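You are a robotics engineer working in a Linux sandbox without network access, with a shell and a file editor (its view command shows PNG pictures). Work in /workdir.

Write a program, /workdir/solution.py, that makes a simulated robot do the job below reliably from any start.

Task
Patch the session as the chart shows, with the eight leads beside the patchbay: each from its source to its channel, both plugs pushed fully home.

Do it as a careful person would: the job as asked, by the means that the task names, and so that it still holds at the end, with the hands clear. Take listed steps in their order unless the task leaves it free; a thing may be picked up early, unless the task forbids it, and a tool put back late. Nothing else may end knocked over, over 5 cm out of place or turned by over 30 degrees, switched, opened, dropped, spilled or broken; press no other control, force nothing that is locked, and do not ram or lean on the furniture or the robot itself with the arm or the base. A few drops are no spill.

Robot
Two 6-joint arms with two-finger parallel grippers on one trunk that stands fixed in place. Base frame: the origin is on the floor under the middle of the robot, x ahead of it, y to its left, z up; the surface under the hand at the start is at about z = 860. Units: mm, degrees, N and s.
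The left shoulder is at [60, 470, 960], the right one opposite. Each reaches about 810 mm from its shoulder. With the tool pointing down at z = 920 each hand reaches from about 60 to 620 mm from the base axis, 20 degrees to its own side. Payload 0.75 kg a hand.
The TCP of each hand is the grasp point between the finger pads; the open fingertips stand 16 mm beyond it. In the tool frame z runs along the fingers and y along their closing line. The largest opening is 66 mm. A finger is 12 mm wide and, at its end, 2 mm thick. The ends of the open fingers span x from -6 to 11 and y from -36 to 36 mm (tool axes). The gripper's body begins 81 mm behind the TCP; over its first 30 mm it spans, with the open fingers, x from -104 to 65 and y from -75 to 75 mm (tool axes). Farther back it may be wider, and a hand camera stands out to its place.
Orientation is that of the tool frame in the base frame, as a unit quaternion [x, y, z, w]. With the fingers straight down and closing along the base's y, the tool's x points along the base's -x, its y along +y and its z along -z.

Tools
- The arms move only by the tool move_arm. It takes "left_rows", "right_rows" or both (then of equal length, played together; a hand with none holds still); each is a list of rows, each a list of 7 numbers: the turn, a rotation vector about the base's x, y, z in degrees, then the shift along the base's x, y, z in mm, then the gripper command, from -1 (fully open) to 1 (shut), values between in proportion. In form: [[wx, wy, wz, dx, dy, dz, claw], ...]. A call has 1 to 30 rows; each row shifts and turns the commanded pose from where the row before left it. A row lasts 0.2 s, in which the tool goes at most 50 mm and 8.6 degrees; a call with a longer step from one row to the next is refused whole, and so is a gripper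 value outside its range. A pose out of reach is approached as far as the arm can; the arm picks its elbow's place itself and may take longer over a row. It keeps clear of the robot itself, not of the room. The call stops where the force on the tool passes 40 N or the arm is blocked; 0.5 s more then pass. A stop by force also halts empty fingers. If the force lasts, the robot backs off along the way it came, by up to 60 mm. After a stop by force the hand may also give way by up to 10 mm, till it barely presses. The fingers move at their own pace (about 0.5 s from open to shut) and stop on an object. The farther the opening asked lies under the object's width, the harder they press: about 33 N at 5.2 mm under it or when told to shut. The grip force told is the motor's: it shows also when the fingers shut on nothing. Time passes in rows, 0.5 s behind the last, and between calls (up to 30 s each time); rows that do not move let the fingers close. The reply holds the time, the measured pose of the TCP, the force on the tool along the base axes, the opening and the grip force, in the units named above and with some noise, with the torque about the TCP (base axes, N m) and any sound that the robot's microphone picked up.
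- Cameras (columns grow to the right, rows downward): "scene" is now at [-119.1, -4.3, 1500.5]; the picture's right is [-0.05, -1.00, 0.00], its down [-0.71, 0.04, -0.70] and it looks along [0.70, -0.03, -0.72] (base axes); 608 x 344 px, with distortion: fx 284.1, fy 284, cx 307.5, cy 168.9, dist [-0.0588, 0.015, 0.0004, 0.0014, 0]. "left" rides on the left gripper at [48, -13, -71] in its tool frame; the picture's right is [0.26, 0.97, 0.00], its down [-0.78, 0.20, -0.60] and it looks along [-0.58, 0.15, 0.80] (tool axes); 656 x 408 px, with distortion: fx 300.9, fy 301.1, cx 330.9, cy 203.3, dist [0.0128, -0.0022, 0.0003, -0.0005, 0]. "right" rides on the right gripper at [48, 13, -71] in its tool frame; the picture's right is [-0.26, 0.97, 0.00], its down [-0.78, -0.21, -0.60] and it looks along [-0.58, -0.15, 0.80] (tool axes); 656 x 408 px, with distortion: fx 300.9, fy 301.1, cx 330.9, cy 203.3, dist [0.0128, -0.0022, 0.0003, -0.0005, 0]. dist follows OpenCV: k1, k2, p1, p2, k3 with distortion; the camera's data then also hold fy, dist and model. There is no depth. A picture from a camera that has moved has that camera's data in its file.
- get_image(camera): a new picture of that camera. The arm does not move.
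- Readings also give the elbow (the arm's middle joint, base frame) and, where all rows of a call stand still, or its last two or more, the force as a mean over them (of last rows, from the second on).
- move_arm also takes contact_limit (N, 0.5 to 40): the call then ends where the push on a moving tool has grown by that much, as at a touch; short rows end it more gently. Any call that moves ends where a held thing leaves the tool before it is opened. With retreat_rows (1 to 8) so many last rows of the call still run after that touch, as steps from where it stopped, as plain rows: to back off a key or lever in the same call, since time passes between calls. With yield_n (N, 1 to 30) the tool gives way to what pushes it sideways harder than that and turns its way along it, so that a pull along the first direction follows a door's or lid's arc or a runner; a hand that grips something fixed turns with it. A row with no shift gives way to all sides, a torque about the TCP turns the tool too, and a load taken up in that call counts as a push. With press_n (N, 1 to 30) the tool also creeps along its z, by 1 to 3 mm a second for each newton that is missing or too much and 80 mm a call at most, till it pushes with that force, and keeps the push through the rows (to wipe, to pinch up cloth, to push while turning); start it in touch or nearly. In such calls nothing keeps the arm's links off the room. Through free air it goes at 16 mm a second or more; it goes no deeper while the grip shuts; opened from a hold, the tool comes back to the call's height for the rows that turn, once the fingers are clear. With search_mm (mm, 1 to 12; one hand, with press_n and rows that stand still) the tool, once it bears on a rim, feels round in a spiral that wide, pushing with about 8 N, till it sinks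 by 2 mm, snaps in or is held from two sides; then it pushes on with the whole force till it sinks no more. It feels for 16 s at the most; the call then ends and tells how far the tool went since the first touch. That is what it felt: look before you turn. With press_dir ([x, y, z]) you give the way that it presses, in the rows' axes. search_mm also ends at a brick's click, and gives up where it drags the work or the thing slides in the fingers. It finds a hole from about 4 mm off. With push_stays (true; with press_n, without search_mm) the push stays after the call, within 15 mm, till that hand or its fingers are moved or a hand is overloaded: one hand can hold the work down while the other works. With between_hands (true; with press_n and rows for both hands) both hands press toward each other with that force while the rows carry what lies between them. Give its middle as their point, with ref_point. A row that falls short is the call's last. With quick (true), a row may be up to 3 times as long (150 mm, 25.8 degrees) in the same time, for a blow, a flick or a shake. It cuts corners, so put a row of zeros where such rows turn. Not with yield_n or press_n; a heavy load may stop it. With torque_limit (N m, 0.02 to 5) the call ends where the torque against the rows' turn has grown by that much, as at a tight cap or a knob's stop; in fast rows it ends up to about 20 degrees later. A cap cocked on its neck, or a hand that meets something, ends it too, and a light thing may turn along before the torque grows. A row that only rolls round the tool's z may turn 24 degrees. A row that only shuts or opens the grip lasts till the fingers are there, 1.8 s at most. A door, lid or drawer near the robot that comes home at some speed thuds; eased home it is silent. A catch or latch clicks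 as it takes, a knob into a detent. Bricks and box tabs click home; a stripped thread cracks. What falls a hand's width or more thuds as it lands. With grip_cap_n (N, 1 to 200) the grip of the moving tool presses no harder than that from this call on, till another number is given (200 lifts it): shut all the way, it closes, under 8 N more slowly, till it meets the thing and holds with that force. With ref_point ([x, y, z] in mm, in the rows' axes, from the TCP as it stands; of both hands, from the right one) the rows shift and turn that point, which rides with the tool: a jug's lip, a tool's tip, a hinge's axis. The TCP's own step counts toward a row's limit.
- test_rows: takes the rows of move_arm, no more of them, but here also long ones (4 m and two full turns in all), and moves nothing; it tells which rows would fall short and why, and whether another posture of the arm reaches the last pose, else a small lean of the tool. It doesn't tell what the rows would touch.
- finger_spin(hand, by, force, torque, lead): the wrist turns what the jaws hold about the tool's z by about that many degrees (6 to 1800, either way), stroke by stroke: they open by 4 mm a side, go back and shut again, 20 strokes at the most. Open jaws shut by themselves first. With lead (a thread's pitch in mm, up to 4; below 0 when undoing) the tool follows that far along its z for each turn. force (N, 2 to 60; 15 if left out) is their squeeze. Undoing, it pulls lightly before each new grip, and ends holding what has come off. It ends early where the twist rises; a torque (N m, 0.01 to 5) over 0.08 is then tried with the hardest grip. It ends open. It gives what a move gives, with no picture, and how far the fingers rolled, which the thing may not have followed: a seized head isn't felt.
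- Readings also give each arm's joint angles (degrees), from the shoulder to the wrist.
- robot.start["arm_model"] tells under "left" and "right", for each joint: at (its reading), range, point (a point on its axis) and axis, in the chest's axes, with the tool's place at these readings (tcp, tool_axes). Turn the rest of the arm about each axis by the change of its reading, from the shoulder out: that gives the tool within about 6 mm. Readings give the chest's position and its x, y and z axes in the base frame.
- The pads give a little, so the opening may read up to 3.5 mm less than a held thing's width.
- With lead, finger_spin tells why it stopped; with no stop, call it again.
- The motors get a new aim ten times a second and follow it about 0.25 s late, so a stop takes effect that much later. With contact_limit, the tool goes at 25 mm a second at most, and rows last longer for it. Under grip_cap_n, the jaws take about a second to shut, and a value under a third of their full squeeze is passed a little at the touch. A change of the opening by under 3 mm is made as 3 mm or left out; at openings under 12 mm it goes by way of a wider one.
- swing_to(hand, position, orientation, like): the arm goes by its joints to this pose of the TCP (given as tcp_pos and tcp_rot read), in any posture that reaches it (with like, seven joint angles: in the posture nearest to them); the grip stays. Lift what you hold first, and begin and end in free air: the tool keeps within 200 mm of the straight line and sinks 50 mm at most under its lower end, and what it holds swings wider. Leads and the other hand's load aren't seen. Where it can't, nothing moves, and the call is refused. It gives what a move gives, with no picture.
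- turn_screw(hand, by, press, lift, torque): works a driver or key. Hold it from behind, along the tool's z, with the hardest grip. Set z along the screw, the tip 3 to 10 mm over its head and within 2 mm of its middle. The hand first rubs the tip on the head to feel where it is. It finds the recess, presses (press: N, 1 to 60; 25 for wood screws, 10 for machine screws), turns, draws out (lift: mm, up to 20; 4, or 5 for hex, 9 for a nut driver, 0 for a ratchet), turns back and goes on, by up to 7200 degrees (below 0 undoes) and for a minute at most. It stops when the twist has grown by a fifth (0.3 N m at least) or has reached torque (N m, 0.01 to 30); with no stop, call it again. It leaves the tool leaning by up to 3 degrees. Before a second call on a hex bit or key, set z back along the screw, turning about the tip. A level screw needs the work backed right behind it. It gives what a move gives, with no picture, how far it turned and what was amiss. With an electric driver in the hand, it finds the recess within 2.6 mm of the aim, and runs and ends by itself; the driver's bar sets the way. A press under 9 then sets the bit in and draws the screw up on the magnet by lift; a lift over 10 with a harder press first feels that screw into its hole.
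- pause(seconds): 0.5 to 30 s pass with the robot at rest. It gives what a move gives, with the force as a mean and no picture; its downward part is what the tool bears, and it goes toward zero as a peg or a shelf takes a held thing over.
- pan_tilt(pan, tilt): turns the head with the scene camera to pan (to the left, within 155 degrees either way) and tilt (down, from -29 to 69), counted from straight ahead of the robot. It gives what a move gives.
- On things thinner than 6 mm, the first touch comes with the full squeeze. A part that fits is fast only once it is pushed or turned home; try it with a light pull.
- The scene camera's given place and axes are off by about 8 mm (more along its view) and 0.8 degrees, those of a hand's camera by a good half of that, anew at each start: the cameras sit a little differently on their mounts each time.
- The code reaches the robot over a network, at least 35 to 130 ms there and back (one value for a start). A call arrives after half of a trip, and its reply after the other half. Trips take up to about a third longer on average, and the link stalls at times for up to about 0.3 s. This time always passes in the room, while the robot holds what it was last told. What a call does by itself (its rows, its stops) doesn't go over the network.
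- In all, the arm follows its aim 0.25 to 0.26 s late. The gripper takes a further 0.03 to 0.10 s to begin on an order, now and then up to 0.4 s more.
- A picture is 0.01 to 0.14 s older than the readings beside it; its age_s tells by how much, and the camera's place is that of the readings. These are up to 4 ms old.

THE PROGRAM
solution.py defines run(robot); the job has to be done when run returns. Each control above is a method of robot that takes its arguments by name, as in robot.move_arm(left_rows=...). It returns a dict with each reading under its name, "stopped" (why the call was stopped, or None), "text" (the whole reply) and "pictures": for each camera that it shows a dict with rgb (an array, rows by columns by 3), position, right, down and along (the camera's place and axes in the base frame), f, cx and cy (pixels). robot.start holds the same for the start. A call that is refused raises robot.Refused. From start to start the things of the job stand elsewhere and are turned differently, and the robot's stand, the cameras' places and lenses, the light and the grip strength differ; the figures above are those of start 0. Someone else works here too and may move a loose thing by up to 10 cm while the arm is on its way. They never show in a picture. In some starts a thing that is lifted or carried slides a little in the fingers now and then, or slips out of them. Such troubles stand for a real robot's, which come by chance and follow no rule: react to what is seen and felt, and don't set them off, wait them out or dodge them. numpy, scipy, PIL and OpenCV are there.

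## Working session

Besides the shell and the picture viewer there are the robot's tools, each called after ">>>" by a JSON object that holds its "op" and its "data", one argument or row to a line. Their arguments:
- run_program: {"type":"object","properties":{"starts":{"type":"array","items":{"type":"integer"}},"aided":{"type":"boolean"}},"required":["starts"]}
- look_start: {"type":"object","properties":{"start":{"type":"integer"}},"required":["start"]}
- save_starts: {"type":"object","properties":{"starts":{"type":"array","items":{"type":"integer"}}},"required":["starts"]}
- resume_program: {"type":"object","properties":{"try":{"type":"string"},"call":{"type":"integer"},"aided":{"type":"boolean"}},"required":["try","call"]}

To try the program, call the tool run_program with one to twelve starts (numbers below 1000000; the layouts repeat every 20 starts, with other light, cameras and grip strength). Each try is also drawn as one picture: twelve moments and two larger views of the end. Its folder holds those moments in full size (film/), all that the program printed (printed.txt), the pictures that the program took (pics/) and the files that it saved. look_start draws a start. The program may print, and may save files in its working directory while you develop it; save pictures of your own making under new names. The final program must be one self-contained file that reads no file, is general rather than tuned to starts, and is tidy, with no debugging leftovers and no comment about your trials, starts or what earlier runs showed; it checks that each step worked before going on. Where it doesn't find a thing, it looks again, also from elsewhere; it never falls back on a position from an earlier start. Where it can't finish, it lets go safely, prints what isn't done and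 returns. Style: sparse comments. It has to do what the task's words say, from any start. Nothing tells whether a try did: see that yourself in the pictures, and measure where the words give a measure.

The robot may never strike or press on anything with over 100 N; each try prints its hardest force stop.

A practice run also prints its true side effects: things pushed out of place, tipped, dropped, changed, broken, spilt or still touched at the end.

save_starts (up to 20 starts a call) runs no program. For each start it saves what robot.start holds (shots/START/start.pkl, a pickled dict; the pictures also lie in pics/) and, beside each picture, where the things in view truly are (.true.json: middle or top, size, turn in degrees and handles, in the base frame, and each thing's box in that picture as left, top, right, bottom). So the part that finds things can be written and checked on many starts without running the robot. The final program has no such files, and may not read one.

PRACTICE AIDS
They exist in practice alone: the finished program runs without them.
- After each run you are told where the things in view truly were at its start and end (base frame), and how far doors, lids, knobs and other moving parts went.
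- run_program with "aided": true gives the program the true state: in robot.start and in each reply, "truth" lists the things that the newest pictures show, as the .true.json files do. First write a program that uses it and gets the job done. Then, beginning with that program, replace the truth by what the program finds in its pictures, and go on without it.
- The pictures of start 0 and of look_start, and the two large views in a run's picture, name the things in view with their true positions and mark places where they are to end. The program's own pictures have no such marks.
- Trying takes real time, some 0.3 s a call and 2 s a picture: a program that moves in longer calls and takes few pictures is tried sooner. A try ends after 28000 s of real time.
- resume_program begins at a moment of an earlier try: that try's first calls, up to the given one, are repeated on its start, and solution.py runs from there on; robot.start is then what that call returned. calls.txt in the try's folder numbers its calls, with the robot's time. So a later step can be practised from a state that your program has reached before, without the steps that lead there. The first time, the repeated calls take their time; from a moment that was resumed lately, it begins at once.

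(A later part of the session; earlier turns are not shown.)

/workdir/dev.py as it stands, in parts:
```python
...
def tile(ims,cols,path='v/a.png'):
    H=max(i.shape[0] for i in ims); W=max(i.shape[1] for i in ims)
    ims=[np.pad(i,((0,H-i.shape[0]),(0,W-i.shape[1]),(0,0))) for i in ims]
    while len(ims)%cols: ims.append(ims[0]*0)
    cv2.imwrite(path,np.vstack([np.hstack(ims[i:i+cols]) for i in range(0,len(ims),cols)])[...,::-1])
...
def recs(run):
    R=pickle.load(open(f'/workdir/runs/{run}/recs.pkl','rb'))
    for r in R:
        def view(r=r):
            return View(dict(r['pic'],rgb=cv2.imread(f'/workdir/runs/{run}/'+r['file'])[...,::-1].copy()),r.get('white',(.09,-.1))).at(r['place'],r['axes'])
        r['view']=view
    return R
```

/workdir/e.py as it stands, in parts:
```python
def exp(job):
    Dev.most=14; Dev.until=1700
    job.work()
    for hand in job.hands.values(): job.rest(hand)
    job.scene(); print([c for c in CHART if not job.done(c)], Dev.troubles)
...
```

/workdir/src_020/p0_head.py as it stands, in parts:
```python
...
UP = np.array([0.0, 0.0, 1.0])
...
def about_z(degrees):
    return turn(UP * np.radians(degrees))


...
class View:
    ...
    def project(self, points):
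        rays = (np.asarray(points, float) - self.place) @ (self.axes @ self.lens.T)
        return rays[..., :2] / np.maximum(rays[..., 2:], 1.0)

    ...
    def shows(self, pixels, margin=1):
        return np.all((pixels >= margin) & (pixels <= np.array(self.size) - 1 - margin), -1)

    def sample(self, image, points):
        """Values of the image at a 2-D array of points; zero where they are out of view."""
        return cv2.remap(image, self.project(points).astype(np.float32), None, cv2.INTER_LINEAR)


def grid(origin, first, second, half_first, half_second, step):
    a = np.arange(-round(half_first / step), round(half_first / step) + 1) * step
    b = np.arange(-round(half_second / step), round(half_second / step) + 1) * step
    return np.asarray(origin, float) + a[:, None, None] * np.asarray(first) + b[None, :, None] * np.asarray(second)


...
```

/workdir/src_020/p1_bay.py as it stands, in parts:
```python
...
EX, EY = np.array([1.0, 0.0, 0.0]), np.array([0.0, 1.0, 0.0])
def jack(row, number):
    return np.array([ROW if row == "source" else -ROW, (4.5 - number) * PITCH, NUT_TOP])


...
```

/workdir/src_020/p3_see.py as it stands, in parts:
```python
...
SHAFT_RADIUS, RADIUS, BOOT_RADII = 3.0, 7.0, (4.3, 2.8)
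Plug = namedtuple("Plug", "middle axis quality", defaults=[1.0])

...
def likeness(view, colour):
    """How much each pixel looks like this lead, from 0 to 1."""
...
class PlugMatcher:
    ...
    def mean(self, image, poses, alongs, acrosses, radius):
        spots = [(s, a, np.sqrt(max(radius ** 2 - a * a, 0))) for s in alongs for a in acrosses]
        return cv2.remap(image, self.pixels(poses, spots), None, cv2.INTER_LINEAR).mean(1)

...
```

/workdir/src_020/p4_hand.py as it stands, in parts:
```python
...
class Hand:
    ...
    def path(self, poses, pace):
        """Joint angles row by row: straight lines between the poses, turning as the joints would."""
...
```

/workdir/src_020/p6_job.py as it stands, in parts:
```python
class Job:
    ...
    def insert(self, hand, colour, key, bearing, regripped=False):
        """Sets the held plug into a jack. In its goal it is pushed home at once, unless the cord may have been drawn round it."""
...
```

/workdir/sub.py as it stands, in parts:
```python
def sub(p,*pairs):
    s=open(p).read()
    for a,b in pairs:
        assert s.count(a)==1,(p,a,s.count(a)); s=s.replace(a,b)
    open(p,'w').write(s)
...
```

```bash
cd /workdir && cat lg.sh mg.py ev.sh; X="refit" W=170 ./lg.sh 020_start24 470 520; ls runs/020_start24/ck_04* runs/020_start24/ck_05*
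```

```text
#!/bin/bash
# lg.sh run [from call] [to call] : compact log
awk -v a=${2:-0} -v b=${3:-99999} '{n=substr($1,2)+0; if (n>=a && n<=b) print}' runs/$1/log.txt | grep -v "${X:-look\|refit}" | sed 's/array(//g; s/  */ /g; s/(right hand)//; s/(left hand)//; s/(the readings.*//; s/grip_cap_n/cap/; s/channel/C/g; s/source/S/g' | tr -d "'" | cut -c1-${W:-170}
import sys, cv2, numpy as np
# usage: mg.py out cols scale files...
out,cols,sc=sys.argv[1],int(sys.argv[2]),float(sys.argv[3])
ims=[]
for f in sys.argv[4:]:
    im=cv2.imread(f)
    c=np.zeros((408,656,3),np.uint8); 
    if im.shape[0]>408 or im.shape[1]>656:
        k=min(408/im.shape[0],656/im.shape[1]); im=cv2.resize(im,None,fx=k,fy=k,interpolation=cv2.INTER_AREA)
    c[:im.shape[0],:im.shape[1]]=im[:408,:656]
    c=cv2.resize(c,None,fx=sc,fy=sc,interpolation=cv2.INTER_CUBIC if sc>1 else cv2.INTER_AREA)
    cv2.putText(c,f.split('/')[-1][:-4],(5,c.shape[0]-8),0,0.55,(0,255,255),2)
    ims.append(c)
while len(ims)%cols: ims.append(np.zeros_like(ims[0]))
cv2.imwrite(out,np.vstack([np.hstack(ims[i:i+cols]) for i in range(0,len(ims),cols)]))
#!/bin/bash
# ev.sh run from to : events only
X="look\|refit\|tight\|cords\| mv \|bay \| T (\|standing\|picked at\|mount" W=${W:-150} ./lg.sh $1 $2 $3 | sed 's/== point \([a-z]*\) {.*, \(.*, .*\)}/== \1 \2/; s/ side [-0-9.]*//; s/ \[(\[\([^]]*\)\], \([0-9]*\)), (\[\([^]]*\)\], \([0-9]*\))\]/ T \1 \2 | \3 \4/'
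[470 532] look l [-28.4 -20.6 66.1] marks (15, 14) reach 5.0 moved [-0.1 0. -0.1]
[470 532] T (C, 5) tip [0.1 1.6 6.7] lean [-0.3 0.3] ([278.0, 31.0, 954.0], 1)
[470 532] cords [(0.69, -160, 0.5)]
[471 536] mv l 15 [282.2 34.1 975. ] F [-7.4 10.5 -2.7] gap 11.7 33.3 
[472 536] look l [-28.4 -21.9 68. ] marks (16, 12) reach 5.0 moved [0.2 0. 0.1]
[472 536] T (C, 5) tip [ 0.4 -0.3 8.6] lean [-0.1 -0.3] ([279.0, 30.0, 956.0], 2)
[473 537] mv l 1 [283. 33.3 971.9] F [-2. -0.8 3.2] gap 11.7 32.4 
[474 537] look l [-27.9 -22.5 64.6] marks (16, 13) reach 5.0 moved [ 0.2 -0.1 0.7]
[474 537] T (C, 5) tip [ 1. -0.9 5.2] lean [-0. -0.3] ([279.0, 29.0, 952.0], 1)
[475 539] mv l 3 [282.4 33.6 958.8] F [ 1.5 -2.1 3.6] gap 11.7 33.3 
[476 539] look l [-28.4 -22.2 51.6] marks (15, 14) reach 5.0 moved [-0.3 -0. -0.5]
[476 539] T (C, 5) tip [ 0.4 -0.2 -7.8] lean [-0.1 0.1] ([279.0, 30.0, 939.0], 1)
[477 540] mv l 2 [282.3 34. 947.9] F [ 0.6 -2.7 9.8] gap 11.7 33.1 
[478 541] mv l 1 [282.4 33.8 947.7] F [ 2. -4.4 4.7] gap 11.7 33.4 
[479 542] mv l 1 [282.2 33.9 947.7] F [ 1.6 -2.1 1.1] gap 23.9 0.1 
[480 544] mv l 5 [ 264.5 71.4 1058.5] F [-1. -0.1 -6.5] gap 23.9 0.0 
[480 544] == point yellow {c1: bl0, s2: bl0, s1: re0, c3: re0, s5: or0, c7: or0, s3: ye2, c5: ye11}
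[481 546] mv l 3 [ 292.6 66.2 1044.5] F [-7.9 10.8 -4.9] gap 65.5 0.0 
[482 546] look l [-17.5 10. 135.4] marks (23, 10) reach 11.0 moved [-0.4 -0. -0.1]
[483 547] mv l 3 [270.7 58.5 997.5] F [ 6.5 -9.9 1.2] gap 27.6 0.0 
[484 547] look l [-40.3 2.3 90.7] marks (19, 12) reach 10.0 moved [-0.1 0.1 0.5]
[484 547] standing yellow (C, 5) [ 0.1 -0.3 13. ] [-0.2 -0.2] q 0.45 ([279.0, 29.0, 929.0], 1)
[485 548] mv l 3 [276.7 41.4 986.1] F [-5.9 8. -2.3] gap 27.6 0.0 
[486 549] mv l 1 [281.2 33.7 978.4] F [-3.6 7. -0.5] gap 27.6 0.1 
[487 550] mv l 1 [281.4 33.4 978.3] F [-4. 10.6 0.2] gap 6.2 32.1 
[487 550] closed at [ 0.4 -0.8 4.1] gap 6.2
[487 550] tight [5. 4. 1. 2. 1. 1. 2.]
[488 552] mv l 6 [282.5 33.5 974.2] F [ 2.2 -6. 19. ] gap 6.2 33.3 
[489 552] look l [-28.5 -22.2 67.5] marks (13, 15) reach 8.0 moved [-0.1 -0. 0.2]
[489 552] standing yellow (C, 5) [-0. -0.4 11.2] [-0.4 -0.2] q 0.47 ([279.0, 29.0, 927.0], 1)
[489 552] pushed [ 0.9 -2.1 13.6] 16 19 False 12.25 [0. 0.]
[489 552] tight [5. 3. 1. 2. 1. 1. 2.]
[490 554] mv l 6 [283.1 34.2 965.6] F [ 3.2 -8.4 23.7] gap 6.2 32.8 
[491 554] look l [-28. -21.8 58.7] marks (13, 16) reach 5.0 moved [ 0.2 -0. 0. ]
[491 554] standing yellow (C, 5) [-0.1 0.5 3.9] [ 0.1 -0.6] q 0.42 ([279.0, 29.0, 919.0], 1)
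[491 554] pushed [ 1.4 -1.6 4.8] 23 24 False 4.99 [0. 0.]
[491 554] tight [5. 1. 2. 1. 1. 2.]
[492 556] mv l 5 [283.2 34.3 962.2] F [ 0.3 -4.2 30.1] gap 6.2 33.1 
[493 556] look l [-28.1 -21.5 55.3] marks (10, 19) reach 5.0 moved [-0. -0.2 -0.1]
[493 556] standing yellow (C, 5) [ 0.5 -0.3 1. ] [-1.5 0.1] q 0.41 ([279.0, 29.0, 918.0], 1)
[493 556] pushed [ 1.3 -1.3 1.4] 30 30 False 2.12 [0. 0.]
[493 556] tight [5. 1. 2. 2. 2. 2.]
[494 558] mv l 5 [283. 33.8 963.5] F [-0.4 0. 0.2] gap 6.2 33.0 stopped in row 2 : the force on the tool passed its limit at 46 N 
[495 558] look l [-28. -21.8 56.7] marks (12, 17) reach 5.0 moved [0.4 0.2 0.2]
[495 558] standing yellow (C, 5) [0.2 0.1 3.5] [-0.5 -0.2] q 0.42 ([279.0, 29.0, 919.0], 1)
[495 558] pushed [ 1.4 -1.7 2.8] 50 43 False 4.58 [0. 0.]
[496 559] mv l 1 [282.9 33.8 963.5] F [-1.7 5. -0.2] gap 6.2 32.9 
[497 560] mv l 1 [282.8 33.8 963.8] F [ 0.5 -1.8 1. ] gap 24.2 0.0 
[498 562] mv l 5 [ 265.4 66.2 1053.4] F [-0.2 0.7 -5.3] gap 24.2 0.1 
[499 563] mv l 3 [ 292.1 65.4 1044.2] F [-7. 10.9 -5.5] gap 66.0 0.1 
[500 563] look l [-17.8 9. 134.9] marks (22, 11) reach 11.0 moved [-0.4 0.2 0. ]
[501 565] mv l 3 [270.4 58.9 998.1] F [ 6.4 -9.9 1.7] gap 28.1 0.0 
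[502 565] look l [-40.6 2.7 91.4] marks (20, 11) reach 10.0 moved [-0.2 -0.1 0.5]
[502 565] standing yellow (C, 5) [ 0.4 -0.3 2.9] [-1.1 0.5] q 0.44 ([279.0, 29.0, 919.0], 1)
[503 567] mv l 4 [277.6 40.7 950.5] F [-4.1 6.9 0.3] gap 28.1 0.1 
[504 568] mv l 1 [281.2 36.3 939.7] F [-5.8 9. -0.7] gap 28.1 0.1 
[505 569] mv l 1 [281.4 35.9 939.7] F [-7.4 9.2 -1.1] gap 11.7 32.9 
[505 569] picked at [ 3.7 -0.7 8.2]
[506 570] mv l 3 [280.9 36.6 941.6] F [ 0.2 -4.9 -22.6] gap 11.7 32.4 
[507 571] mv l 4 [278.1 39.1 942.3] F [ 1.3 -4.2 -23.5] gap 11.7 32.4 
[508 572] mv l 2 [279. 38. 942.1] F [-1.8 2.5 11.9] gap 11.7 33.2 
[509 573] mv l 1 [278.9 38.2 942.1] F [-2. 2. 2.] gap 11.7 32.8 
[510 574] mv l 1 [278.1 38.7 941.4] F [-2.1 1.1 1.5] gap 23.7 0.0 
[511 576] mv l 5 [ 260.7 80.3 1058.5] F [-1.3 0.2 -6.2] gap 23.9 0.1 
[511 576] TROUBLE a plug doesnt come out
[512 576] bay [287.9 40.8 910. ] -2.0 0.48 0.49
[512 576] == point yellow {c1: bl0, s2: bl0, s1: re0, c3: re0, s5: or0, c7: or0, s3: ye2, c5: ye4}
[513 578] mv l 5 [ 280.4 55.5 1043.8] F [-4.6 12.5 -5.9] gap 66.0 0.0 
[514 578] look l [-26.6 -2.4 134.3] marks (25, 12) reach 11.0 moved [ 1.8 -1.4 -0.5]
[515 579] mv l 3 [260. 52.1 998.2] F [ 4.9 -12. 1.5] gap 28.1 0.1 
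[516 579] look l [-49.1 -6.5 90.7] marks (23, 13) reach 10.0 moved [ 1.3 -1.9 0.1]
[516 579] standing yellow (C, 5) [0.2 0. 5.3] [ 0.4 -0. ] q 0.49 ([276.0, 31.0, 921.0], 1)
[517 581] mv l 3 [273.1 43.3 979.7] F [-0.7 1.6 3.5] gap 28.1 0.0 
[518 582] mv l 1 [280.2 37.8 969.9] F [-5.7 10.1 -2.2] gap 27.8 0.1 
[519 583] mv l 1 [281.1 37.4 969.9] F [-5.1 12.2 -0.8] gap 6.2 33.0 
[519 583] closed at [ 0.1 -0.3 2.9] gap 6.2
[519 583] tight [5. 3. 1. 1. 2. 1. 2.]
[520 584] mv l 6 [282.3 37. 967. ] F [ 0.4 -3.7 19.4] gap 6.5 32.6 
runs/020_start24/ck_0432.pkl
runs/020_start24/ck_0441.pkl
runs/020_start24/ck_0480.pkl
runs/020_start24/ck_0512.pkl
runs/020_start24/ck_0545.pkl
runs/020_start24/ck_0579.pkl
```

```bash
cd /workdir && ls runs/020_start24/im | awk -F_ '$1>=486 && $1<=520' | tr '\n' ' '; python3 mg.py v/a.png 2 1.2 runs/020_start24/im/0495_* runs/020_start24/im/0500_* runs/020_start24/im/0502_* runs/020_start24/im/0514_*
```

```text
0489_l.png 0491_l.png 0493_l.png 0495_l.png 0500_l.png 0502_l.png 0512_s.png 0514_l.png 0516_l.png 
```

View /workdir/v/a.png

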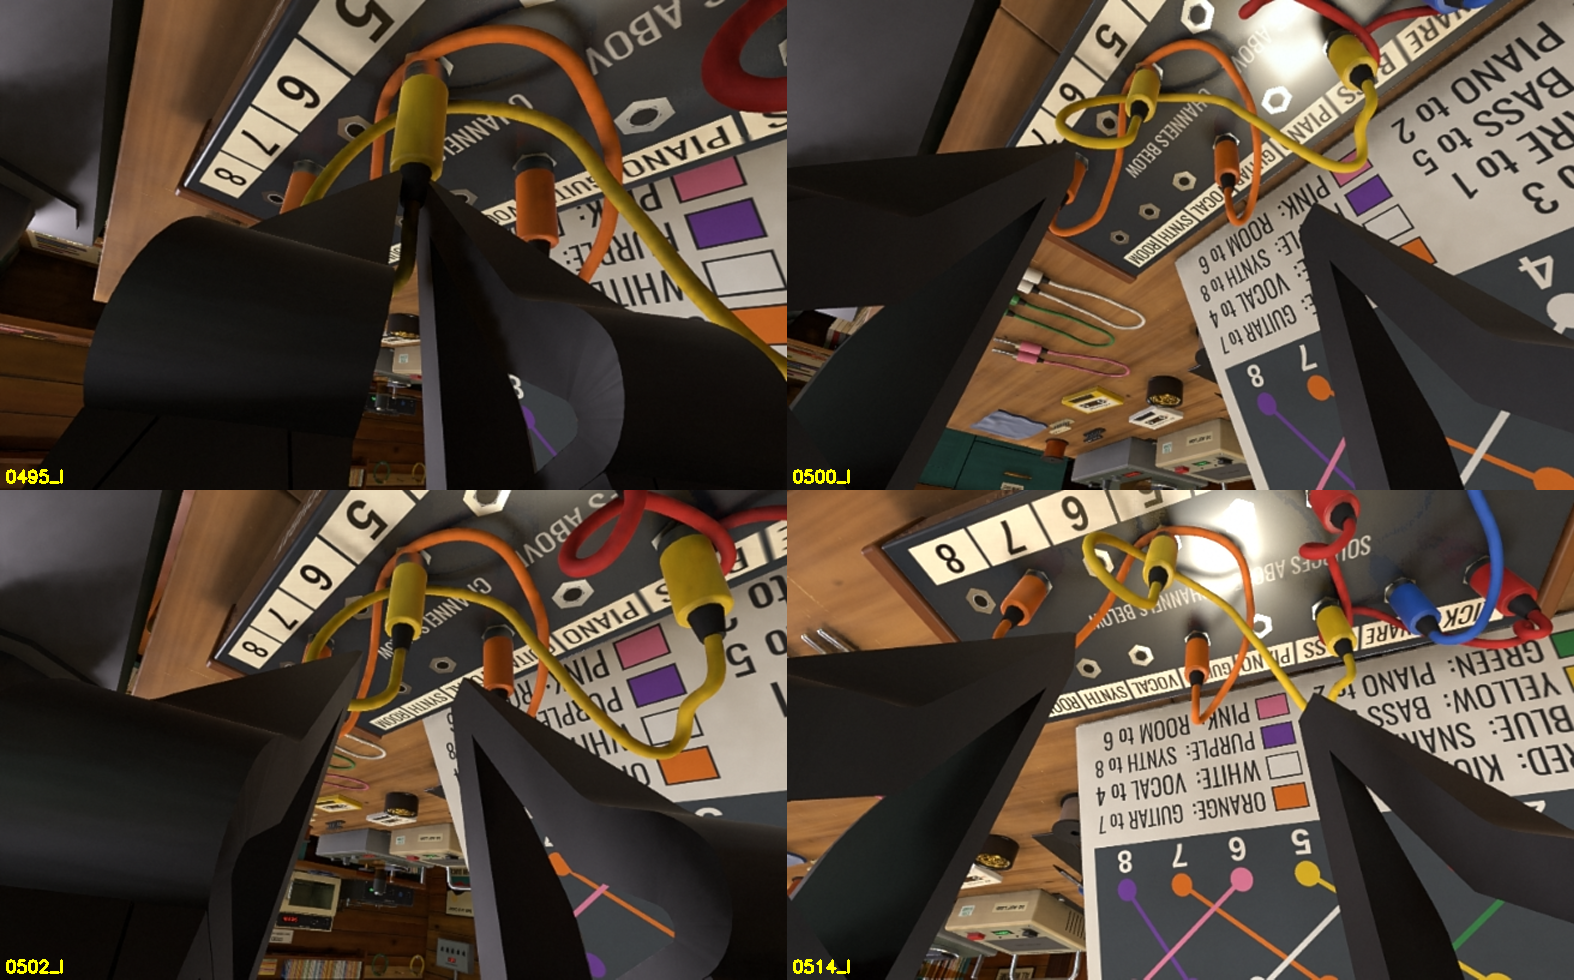

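```bash
cd /workdir && cat > t56.py <<'E'
import re,sys,glob
for run in sorted(glob.glob('runs/020_*')+glob.glob('runs/019_*')):
    seq=[];out=[];last=None
    for l in open(run+'/log.txt'):
        m=re.search(r'standing (\w+) \(\'(\w)\w+\', (\d)\) \[\s*(\S+)\s+(\S+)\s+(\S+?)\s*\].* q ([\d.]+)',l)
        if m: last=m
        m=re.search(r'^\[(\d+).*pushed \[.*\] (\d+) (-?\d+) (\w+)',l)
        if m: seq.append(f"{m[3]}:{float(last[6])+1.1:.0f}{'*' if m[4]=='True' else ''}"); key=last[2]+last[3]; n=m[1]
        if '== point' in l and seq: out.append(key+'('+' '.join(seq)+')'); seq=[]
    print(run[5:],' '.join(out)[:900])
E
python3 t56.py
```

```text
019_start63 s2(12:11*) c1(20:11 19:-1*) s1(11:4 22:1*) c3(12:6 20:-0*) s6(15:0*)
019_start66 s1(10:0*) c3(16:12 21:1*) s5(20:11 20:-1*) c7(12:0*) s6(24:10 23:-0*)
019_start69 s1(14:6 22:-0*) c3(13:10 17:-0*) s5(14:-0*) c7(10:0*)
019_start75 s1(12:-0*) c3(14:6 20:-0*) c7(20:12 21:1*) s5(10:2 25:2 32:2 43:1)
020_start24 c1(7:1*) s2(10:8*) s1(13:5 22:3 27:3 32:4) c3(16:10 17:0*) s1(14:-0*) s5(9:1*) c7(15:3 23:1*) s3(14:3 23:2 31:2) c5(19:12 24:5 30:2 43:5) c5(19:6 30:6 32:3 43:3) c5(22:7 28:4 30:3 31:3 43:4) c5(20:5 28:4 29:2 33:2 43:4) c5(21:6 26:5 33:3 43:3) c5(23:7 25:4 43:4 43:2) c5(22:5 27:4 28:2 43:3 43:3) c5(24:6 26:4 35:4 43:4) c5(24:7 25:4 35:3 43:0*) s3(20:4 22:-0*) c8(14:0*) s7(18:10 25:0*) s6(15:1*) c4(15:0*) c2(21:12 23:2 35:-0*) s4(20:10 21:0*) s8(14:35*) c6(19:10 21:1*)
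020_start36 s2(19:11 23:-1*) c1(13:1*) s1(18:10 16:-0*) c3(9:0*) s5(12:-0*) c7(17:6 25:1*) s3(11:-1*) c5(15:4 24:2 35:3 43:3*) c5(17:4 25:2*) c8(14:0*) s7(14:-1*) s6(17:0*) c4(15:0*) s4(14:0*) c2(12:0*) s8(21:11 23:0*) c6(16:0*) c5(25:26 28:4 34:3) c5(22:26 24:3 43:7)
020_start38 s1(13:0*) c3(9:1*) s5(12:0*) c7(14:0*) s3(14:11 17:-0*) c5(16:1*) c8(8:0*) s7(14:0*) s2(15:-1*) c1(17:0*) s6(10:1*) c4(17:7 22:0*) s4(11:-0*) c2(19:3 27:0*) s8(18:9 24:4 29:4 32:2) c6(20:4 29:3 30:3 34:3) c6(27:5 28:2*) c6(14:4 29:4 33:4 43:4*)
020_start39 s1(15:10 18:0*) c3(10:12 19:-0*) s5(17:5 28:1*) c7(14:2 30:1*) s3(12:-0*) c5(13:0*) c8(15:11 16:-1*) s7(14:-0*) s2(20:11 21:1*) c1(20:11 20:1*) s6(12:-1*) c4(17:3 32:3) c4(20:0 28:2 28:0 38:1) s4(20:12 22:-0*) c2(15:0*) s8(14:-1*) c6(22:10 24:4 32:3) c6(21:4 30:4 28:4 36:4 43:2*)
```

```bash
cd /workdir && ls runs | tr '\n' ' '; cat > t57.py <<'E'
import re,sys,glob
for run in sorted(glob.glob('runs/01[6-9]_*')+glob.glob('runs/020_*')):
    out=[];last=None;seen={}
    for l in open(run+'/log.txt'):
        m=re.search(r'^\[(\d+).*standing (\w+) \(\'(\w)\w+\', (\d)\) \[\s*(\S+)\s+(\S+)\s+(\S+?)\s*\].* q ([\d.]+)',l)
        if m: last=m
        m=re.search(r'^\[(\d+).*pushed \[.*\] (\d+) (-?\d+) (\w+)',l)
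        if m and last and int(m[3])>=27 and m[4]=='False' and 1.5<float(last[7])+1.1<6: seen.setdefault(last[3]+last[4]+last[2][:2],[]).append(int(m[1]))
    if seen: print(run[5:],{k:v[:6] for k,v in seen.items()})
E
python3 t57.py
```

```text
002_start1 003_start0 004_start0 004_start20 005_start0 006_start0 007_start1 007_start14 007_start16 007_start17 007_start18 007_start19 007_start3 007_start4 007_start6 007_start7 007_start8 007_start9 008_start0 009_start0 009_start1 009_start3 009_start8 010_start0 010_start1 010_start12 010_start17 011_start0 011_start1 011_start12 011_start3 012_start0 012_start1 012_start12 012_start3 013_start0 013_start1 013_start7 013_start8 014_start0 014_start1 014_start7 014_start8 015_start10 015_start11 015_start2 015_start5 016_start10 016_start13 016_start2 016_start5 017_start21 017_start22 017_start28 017_start33 018_start43 018_start46 018_start49 018_start55 019_start63 019_start66 019_start69 019_start75 020_start24 020_start36 020_start38 020_start39 018_start43 {'s5or': [950]}
018_start46 {'c5ye': [486, 504, 552, 675, 722]}
018_start49 {'s3ye': [310]}
019_start75 {'s5or': [287]}
020_start24 {'s1re': [218, 220], 's3ye': [429], 'c5ye': [493, 495, 523, 525, 527, 556]}
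020_start36 {'c5ye': [509, 1061, 1063]}
020_start38 {'s8pi': [1133, 1135], 'c6pi': [1183, 1185, 1187, 1199, 1257, 1259]}
020_start39 {'c4wh': [856, 870], 'c6pi': [1109, 1123, 1125, 1127]}
```

```bash
cd /workdir && cat >> src/p3_see.py <<'E'


def cord_under(views, socket, colours):
    """For each of SIDES, how clearly the views show a cord that passes under the collar of a plug on that side."""
    across, side, radius, flank, bend, rise, along = np.meshgrid(
        (0, -4.2, 4.2), np.radians(SIDES), (5, 7), (-1, 1), (-0.03, 0, 0.025, 0.05), (0, 0.2, 0.45), np.arange(4, 19, 2), indexing="ij")
    flat = (radius + 1j * flank * along * np.exp(0.5j * flank * bend * along) + across * np.exp(1j * flank * bend * along)) * np.exp(1j * side)
    points = socket + np.stack([flat.real, flat.imag, 2 + rise * np.maximum(along - 5, 0)], -1)
    shown, ridges = 0, 0
    for view in views:
        rays = view.place - points[0]
        hidden = [np.linalg.norm((points[0] - socket + rays * far)[..., :2], axis=-1) < 7.5 for far in np.linspace(0.01, 34 / rays[..., 2].mean(), 9)]
        seen = view.shows(view.project(points[0])) & ~np.any(hidden, 0)
        likes = np.array([view.sample(likeness(view, colour), points.reshape(3 * len(SIDES), -1, 3)).reshape(along.shape) for colour in colours])
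        shown, ridges = shown + seen.sum(-1), ridges + ((likes[:, 0] - likes[:, 1:].mean(1)) * seen).sum(-1)
    flanks = ((ridges + 0.3 * len(views)) / (shown + len(views))).max((-1, -2))
    return (0.5 * flanks.min(-1) + 0.5 * flanks.mean(-1)).max((0, 2))
E
python3 - <<'E'
import sys; sys.path.insert(0,'/workdir')
from sub import *
sub('/workdir/src/p3_see.py',('Plug = namedtuple(','SIDES = np.arange(0, 360, 15)\nPlug = namedtuple('))
E
cat > t58.py <<'E'
from dev import *
cases=[('018_start43','s5',950),('018_start46','c5',486),('018_start49','s3',310),('019_start75','s5',287),('020_start24','s1',220),('020_start24','s3',429),('020_start24','c5',495),('020_start36','c5',511),('020_start38','s8',1135),('020_start38','c6',1187),('020_start39','c4',856),('020_start39','c6',1109)]
a,b=int(sys.argv[1]),int(sys.argv[2]); ims=[]
for run,k,n in cases[a:b]:
    key=({'s':'source','c':'channel'}[k[0]],int(k[1])); J=jack(*key)
    R=[r for r in recs(run) if r['kind']=='look' and n<=int(r['file'][3:7])<=n+9 and np.linalg.norm((r['pose'][0]-J)[:2])<60][:3]
    V=[r['view']() for r in R]; cols=sorted(set(R[0]['seated'].values()))
    t=time.time(); S=cord_under(V,J,cols); t=time.time()-t
    print(run,k,[r['file'][3:7] for r in R],'best',SIDES[S.argmax()],round(S.max(),2),'opp',round(S[(S.argmax()+12)%24],2),'single',[(int(SIDES[s.argmax()]),round(float(s.max()),2)) for s in (cord_under([v],J,cols) for v in V)],round(t,1))
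    for i in range(3):
        if i>=len(V): ims.append(np.zeros((260,260,3),np.uint8)); continue
        v=V[i]; im=v.sample(v.rgb,grid(J+UP*2,-EX,-EY,39,39,.3))[:260,:260]; im=(255*(im/255.)**.75).astype(np.uint8)
        d=about_z(SIDES[S.argmax()])@EX; c=np.array([130,130]); cv2.arrowedLine(im,tuple(c),tuple((c-d[[1,0]]*50).astype(int).tolist()),(0,255,255),1)
        cv2.putText(im,run[-2:]+k+' '+R[i]['file'][3:7],(2,13),0,.45,(255,255,255),1); ims.append(im)
tile(ims,6)
E
python3 t58.py 0 8
```

```text
018_start43 s5 ['0950'] best 255 0.58 opp 0.4 single [(255, 0.58)] 0.1
018_start46 c5 ['0486', '0495'] best 60 0.7 opp 0.32 single [(75, 0.62), (60, 0.77)] 0.1
018_start49 s3 ['0310', '0319'] best 285 0.4 opp 0.27 single [(285, 0.54), (0, 0.3)] 0.1
019_start75 s5 ['0287', '0289'] best 45 0.11 opp 0.05 single [(45, 0.11), (45, 0.11)] 0.1
020_start24 s1 ['0220', '0225'] best 30 0.39 opp 0.05 single [(30, 0.38), (0, 0.43)] 0.1
020_start24 s3 ['0429'] best 120 0.75 opp 0.18 single [(120, 0.75)] 0.1
020_start24 c5 ['0495', '0500', '0502'] best 180 0.67 opp 0.12 single [(165, 0.74), (180, 0.53), (180, 0.66)] 0.2
020_start36 c5 ['0511', '0516', '0518'] best 195 0.58 opp 0.12 single [(195, 0.69), (180, 0.54), (210, 0.59)] 0.2
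```

View /workdir/v/a.png

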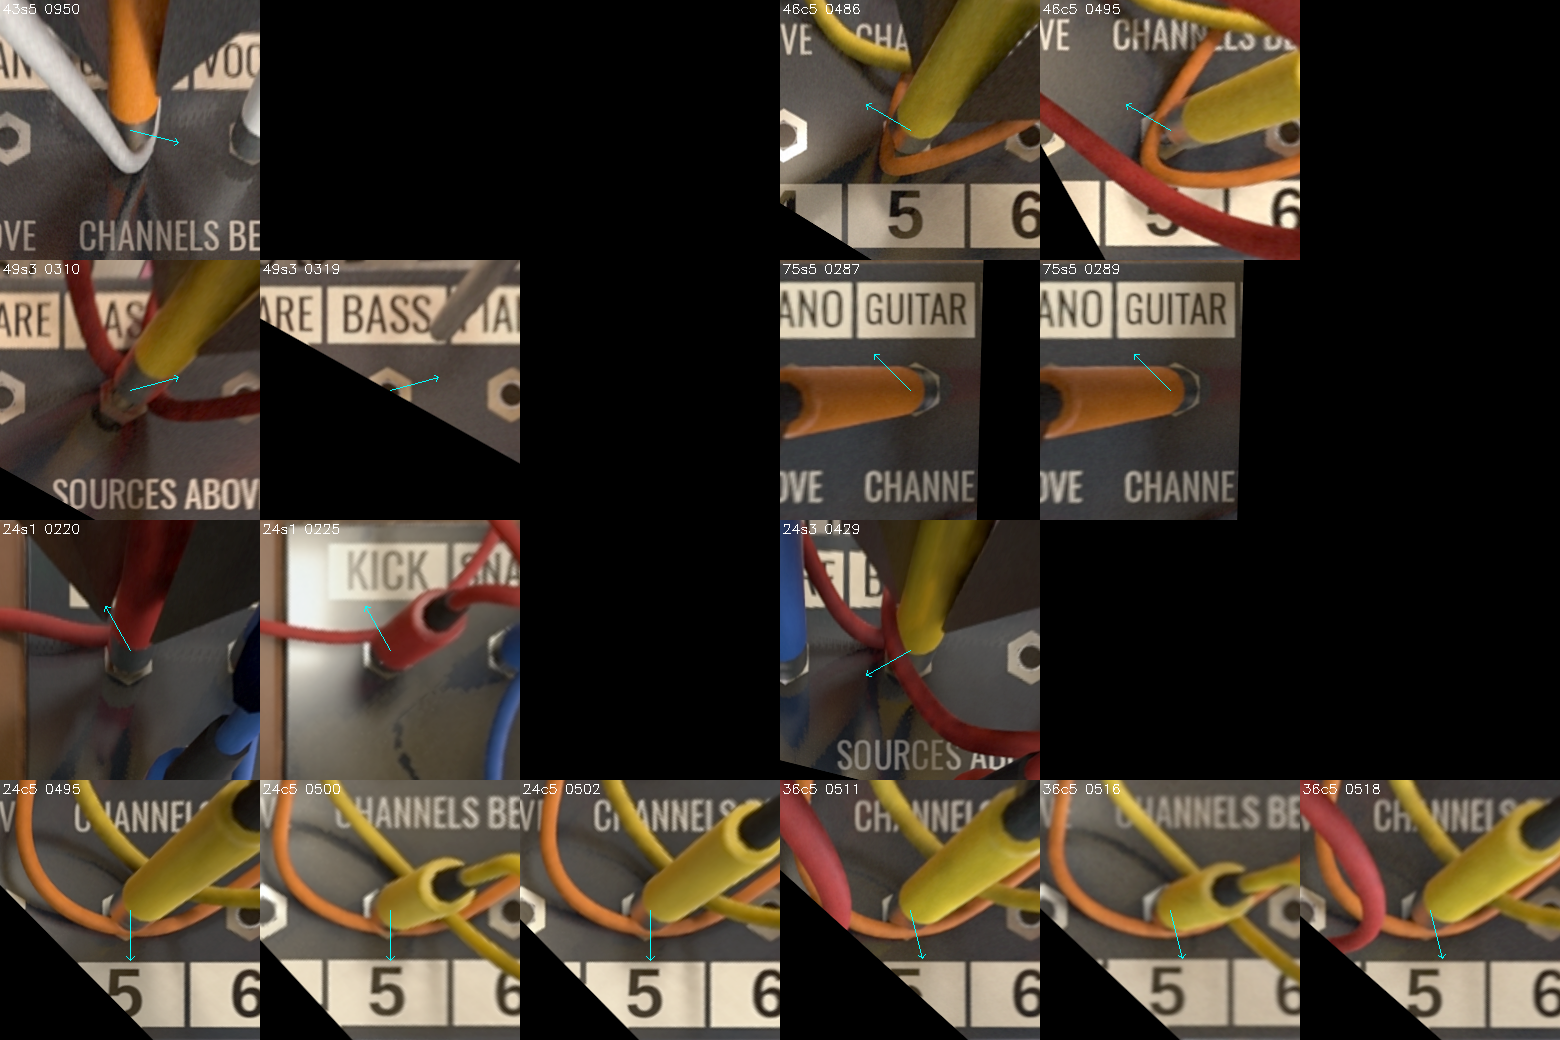

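```bash
cd /workdir && python3 t58.py 8 12
```

```text
020_start38 s8 ['1135'] best 120 0.46 opp 0.23 single [(120, 0.46)] 0.1
020_start38 c6 ['1187', '1192', '1194'] best 120 0.42 opp 0.25 single [(105, 0.4), (165, 0.47), (120, 0.41)] 0.4
020_start39 c4 ['0856', '0861', '0863'] best 30 0.48 opp 0.04 single [(15, 0.72), (30, 0.59), (45, 0.47)] 0.3
020_start39 c6 ['1109', '1114', '1116'] best 345 0.55 opp 0.15 single [(345, 0.51), (345, 0.7), (345, 0.53)] 0.4
```

View /workdir/v/a.png

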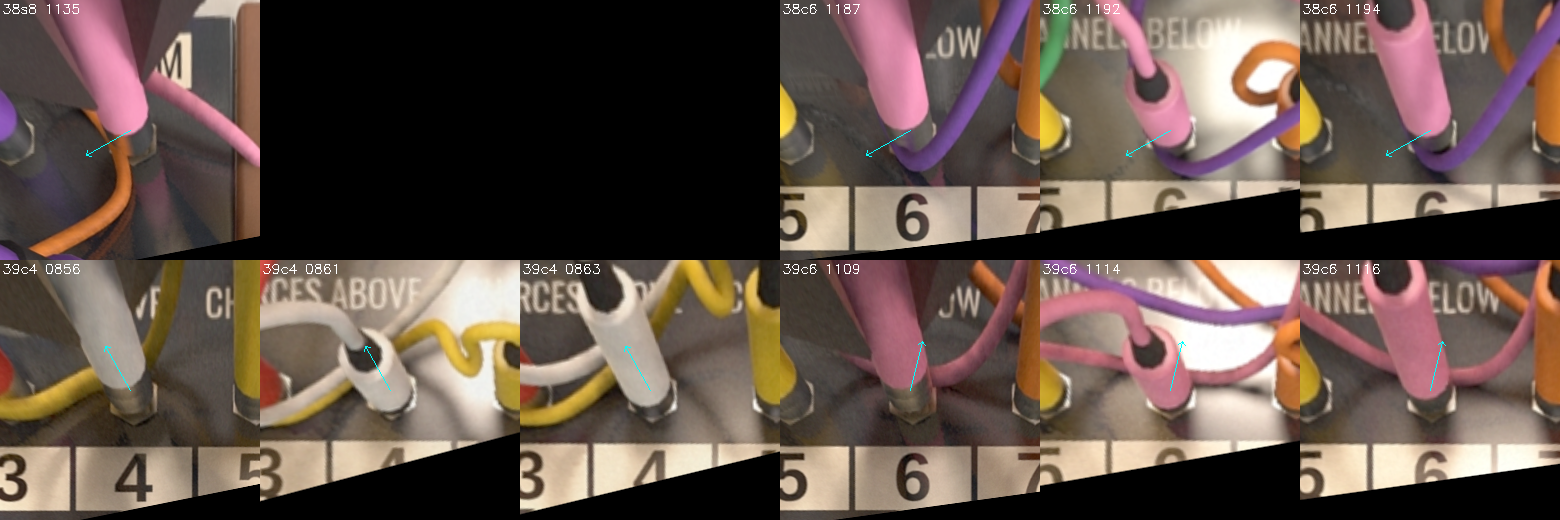

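```bash
cd /workdir && for r in 24 36 38 39; do grep "cords" runs/020_start$r/log.txt | python3 -c "
import sys,re
o=[]
for l in sys.stdin:
    n=l.split()[0][1:]; c=eval(l.split('cords')[1].replace('np.float64','').replace('np.float32','')); b=max(c)
    if b[0]>0.4: o.append(f'{n}:{b[0]:.2f}/{b[1]}/{b[2]}')
print(' '.join(o))"; done; cat sub.py; cat mock.py | head -60
```

```text
205:0.46/10/11.0 207:0.43/10/11.0 414:0.97/-80/3.5 416:0.94/-80/9.0 468:0.96/-170/0.5 470:0.69/-160/0.5 922:1.00/0/6.5 924:0.97/0/7.5 976:0.69/-130/11.0 1096:0.98/-50/10.5 1098:0.97/-50/11.0 1186:1.00/130/11.0 1189:1.00/130/9.5 1227:0.44/130/11.0 1299:1.00/130/11.0 1301:1.00/130/9.0 1355:0.41/-20/3.5
484:0.87/10/0.5 486:0.83/10/1.0 539:0.90/20/3.0 541:0.53/20/3.0 816:0.92/-50/11.0 818:0.68/-50/11.0 861:0.98/-40/3.0 863:0.98/-40/3.5
615:0.79/50/8.0 617:0.48/60/11.0 851:0.96/-50/9.0 962:0.99/-80/9.0 1005:1.00/120/2.5 1007:1.00/120/0.0 1064:0.83/30/1.5 1067:0.78/10/5.5 1115:0.92/110/2.5 1117:0.95/110/3.5 1230:0.72/40/8.5 1232:0.71/30/7.0 1289:0.82/30/5.0 1291:0.65/30/6.0
722:1.00/80/11.0 791:0.85/120/2.5 793:0.88/120/5.0 843:0.44/-150/10.5 961:0.57/40/8.5 1092:0.48/-180/9.5
def sub(p,*pairs):
    s=open(p).read()
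    for a,b in pairs:
        assert s.count(a)==1,(p,a,s.count(a)); s=s.replace(a,b)
    open(p,'w').write(s)
def method(p,name,new,indent='    '):
    import re
    s=open(p).read(); m=re.search(r'^'+indent+r'def '+name+r'\(.*?(?=^\n*(?:'+indent+r'def |def |class |[A-Z#])|\Z)',s,re.S|re.M); assert m,name
    open(p,'w').write(s[:m.start()]+new.strip('\n')+'\n'+s[m.end():])
import sys, pickle, glob, time, traceback
exec(''.join(open(f).read() for f in sorted(glob.glob('/workdir/src/p*.py'))))
np.set_printoptions(precision=1, suppress=True, linewidth=220)
bays=pickle.load(open('/workdir/bays.pkl','rb'))
VERB=False
class W: pass
def note(kind,*a):
    if kind=='log' and (VERB or a[0]=='TROUBLE') and a[0]!='   refit': print('   ',round(W.clock),*[round(x,2) if isinstance(x,float) else x for x in a])
    if kind=='log' and a[0]=='pivot': W.dips.append((a[2],*a[4][:2].round().astype(int).tolist()))
    if kind=='log' and a[0]=='grasp': W.ang=round(a[4][0])
    if kind=='path':
        h,path=a; c=[W.job.clearance(*h.pose(q),min(h.gap,30)) for q in path]
        if min(c)<-3: print('    tight',round(W.clock),traceback.extract_stack()[-3].name,np.array(c).round(),h.pose(path[int(np.argmin(c))])[0])
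class Mock:
    class Refused(Exception): pass
    def __init__(s,k,rng,slip):
        s.start=pickle.load(open(f'/workdir/shots/{k}/start.pkl','rb')); s.rng=rng; s.slip=slip
        s.o,s.yaw=bays[k][:2]; s.F=about_z(s.yaw); s.st=dict(s.start); s.hold={'left':None,'right':None}
        s.plugs={}
        for side,cols in ((1,('red','orange','yellow','purple')),(-1,('blue','white','green','pink'))):
            for i,c in enumerate(cols):
                x=rng.uniform(-60,55); ax=about_z(rng.uniform(-18,18))@-EX
                s.plugs[c]=[[np.array([x,side*(208+75*i+36*j),-43.]),ax,None] for j in (0,1)]
    def reply(s,**kw): return {**s.st,'stopped':None,'heard':'',**kw}
    def get_image(s,camera): return s.reply(pictures=s.start['pictures'])
    def move_arm(s,grip_cap_n=None,contact_limit=None,**kw):
        (k,rows),=kw.items(); n=k[:-5]; h=W.job.hands[1 if n=='left' else -1]; heard=''; stopped=None
        assert 1<=len(rows)<=30
        W.clock+=.5+.2*len(rows); W.calls+=1
        for r in rows: assert np.linalg.norm(r[:3])<=8.6 and np.linalg.norm(r[3:6])<=50 and abs(r[6])<=1
        if np.any(np.array(rows)[:,:6]): q=s.path[-1]
        else: q=h.joints
        p,A,_=h.chain.forward(q); s.st[n+'_tcp_pos']=p; s.st[n+'_tcp_rot']=Rotation.from_matrix(A).as_quat(); s.st[n+'_joint angles']=np.degrees(np.insert(q,2,0))
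        p,A=h.pose(q); gap=(1-rows[-1][6])*33
        if gap<5 and not s.hold[n]:
            for c in s.plugs:
                for pl in s.plugs[c]:
                    if np.linalg.norm(A.T@(pl[0]-p)-PAD)<12 or pl[2] and np.linalg.norm(A.T@(pl[0]-p)-BEYOND)<8: s.hold[n]=[c,pl,A.T@(pl[0]-p)*[1,0,1],unit(A.T@pl[1]*[1,0,1])]
        H=s.hold[n]
        if H:
            c,pl=H[:2]
            if grip_cap_n==10:
                o=max(np.degrees(np.arcsin(np.clip(0,0,1))),0); H[3]=gripped(s.rng.normal(29,5)).axis
            was=pl[0][2]; pl[0],pl[1]=p+A@H[2],A@H[3]; tip=pl[0]+pl[1]*TIP
            pl[2]=next((key for key in JACKS if np.linalg.norm((tip-jack(*key))[:2])<3 and tip[2]<-3),None)
            if pl[2] and tip[2]<-26: heard='snap'; pl[0]=jack(*pl[2])+UP*(COLLAR-1)
            other=[x for x in s.plugs[c] if x is not pl][0]; d=(other[0]-pl[0])*[1,1,0]
            if not other[2] and np.linalg.norm(d)>215:
                other[0]=pl[0]+unit(d)*215; other[0][2]=7+floor_at(other[0]); other[1]=unit(d)
                if 160<abs(other[0][1])<183 and abs(other[0][0])<80: other[0][1:]=np.sign(other[0][1])*183,-43
            if other[2] and np.linalg.norm(other[0]-pl[0])>265: print('    taut',round(W.clock),c,other[2],pl[0])
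            lost=not pl[2] and len(rows)>5 and s.rng.random()<s.slip
            if gap>15 or lost:
                s.hold[n]=None
                if lost: stopped='slip'
                if not pl[2]: pl[0]=np.r_[pl[0][:2],7+floor_at(pl[0])]; pl[1]=about_z(s.rng.uniform(0,360))@EX
            else: gap=12
        s.st[n+'_finger_gap']=gap
        return s.reply(heard=heard,stopped=stopped)
_path=Hand.path
```

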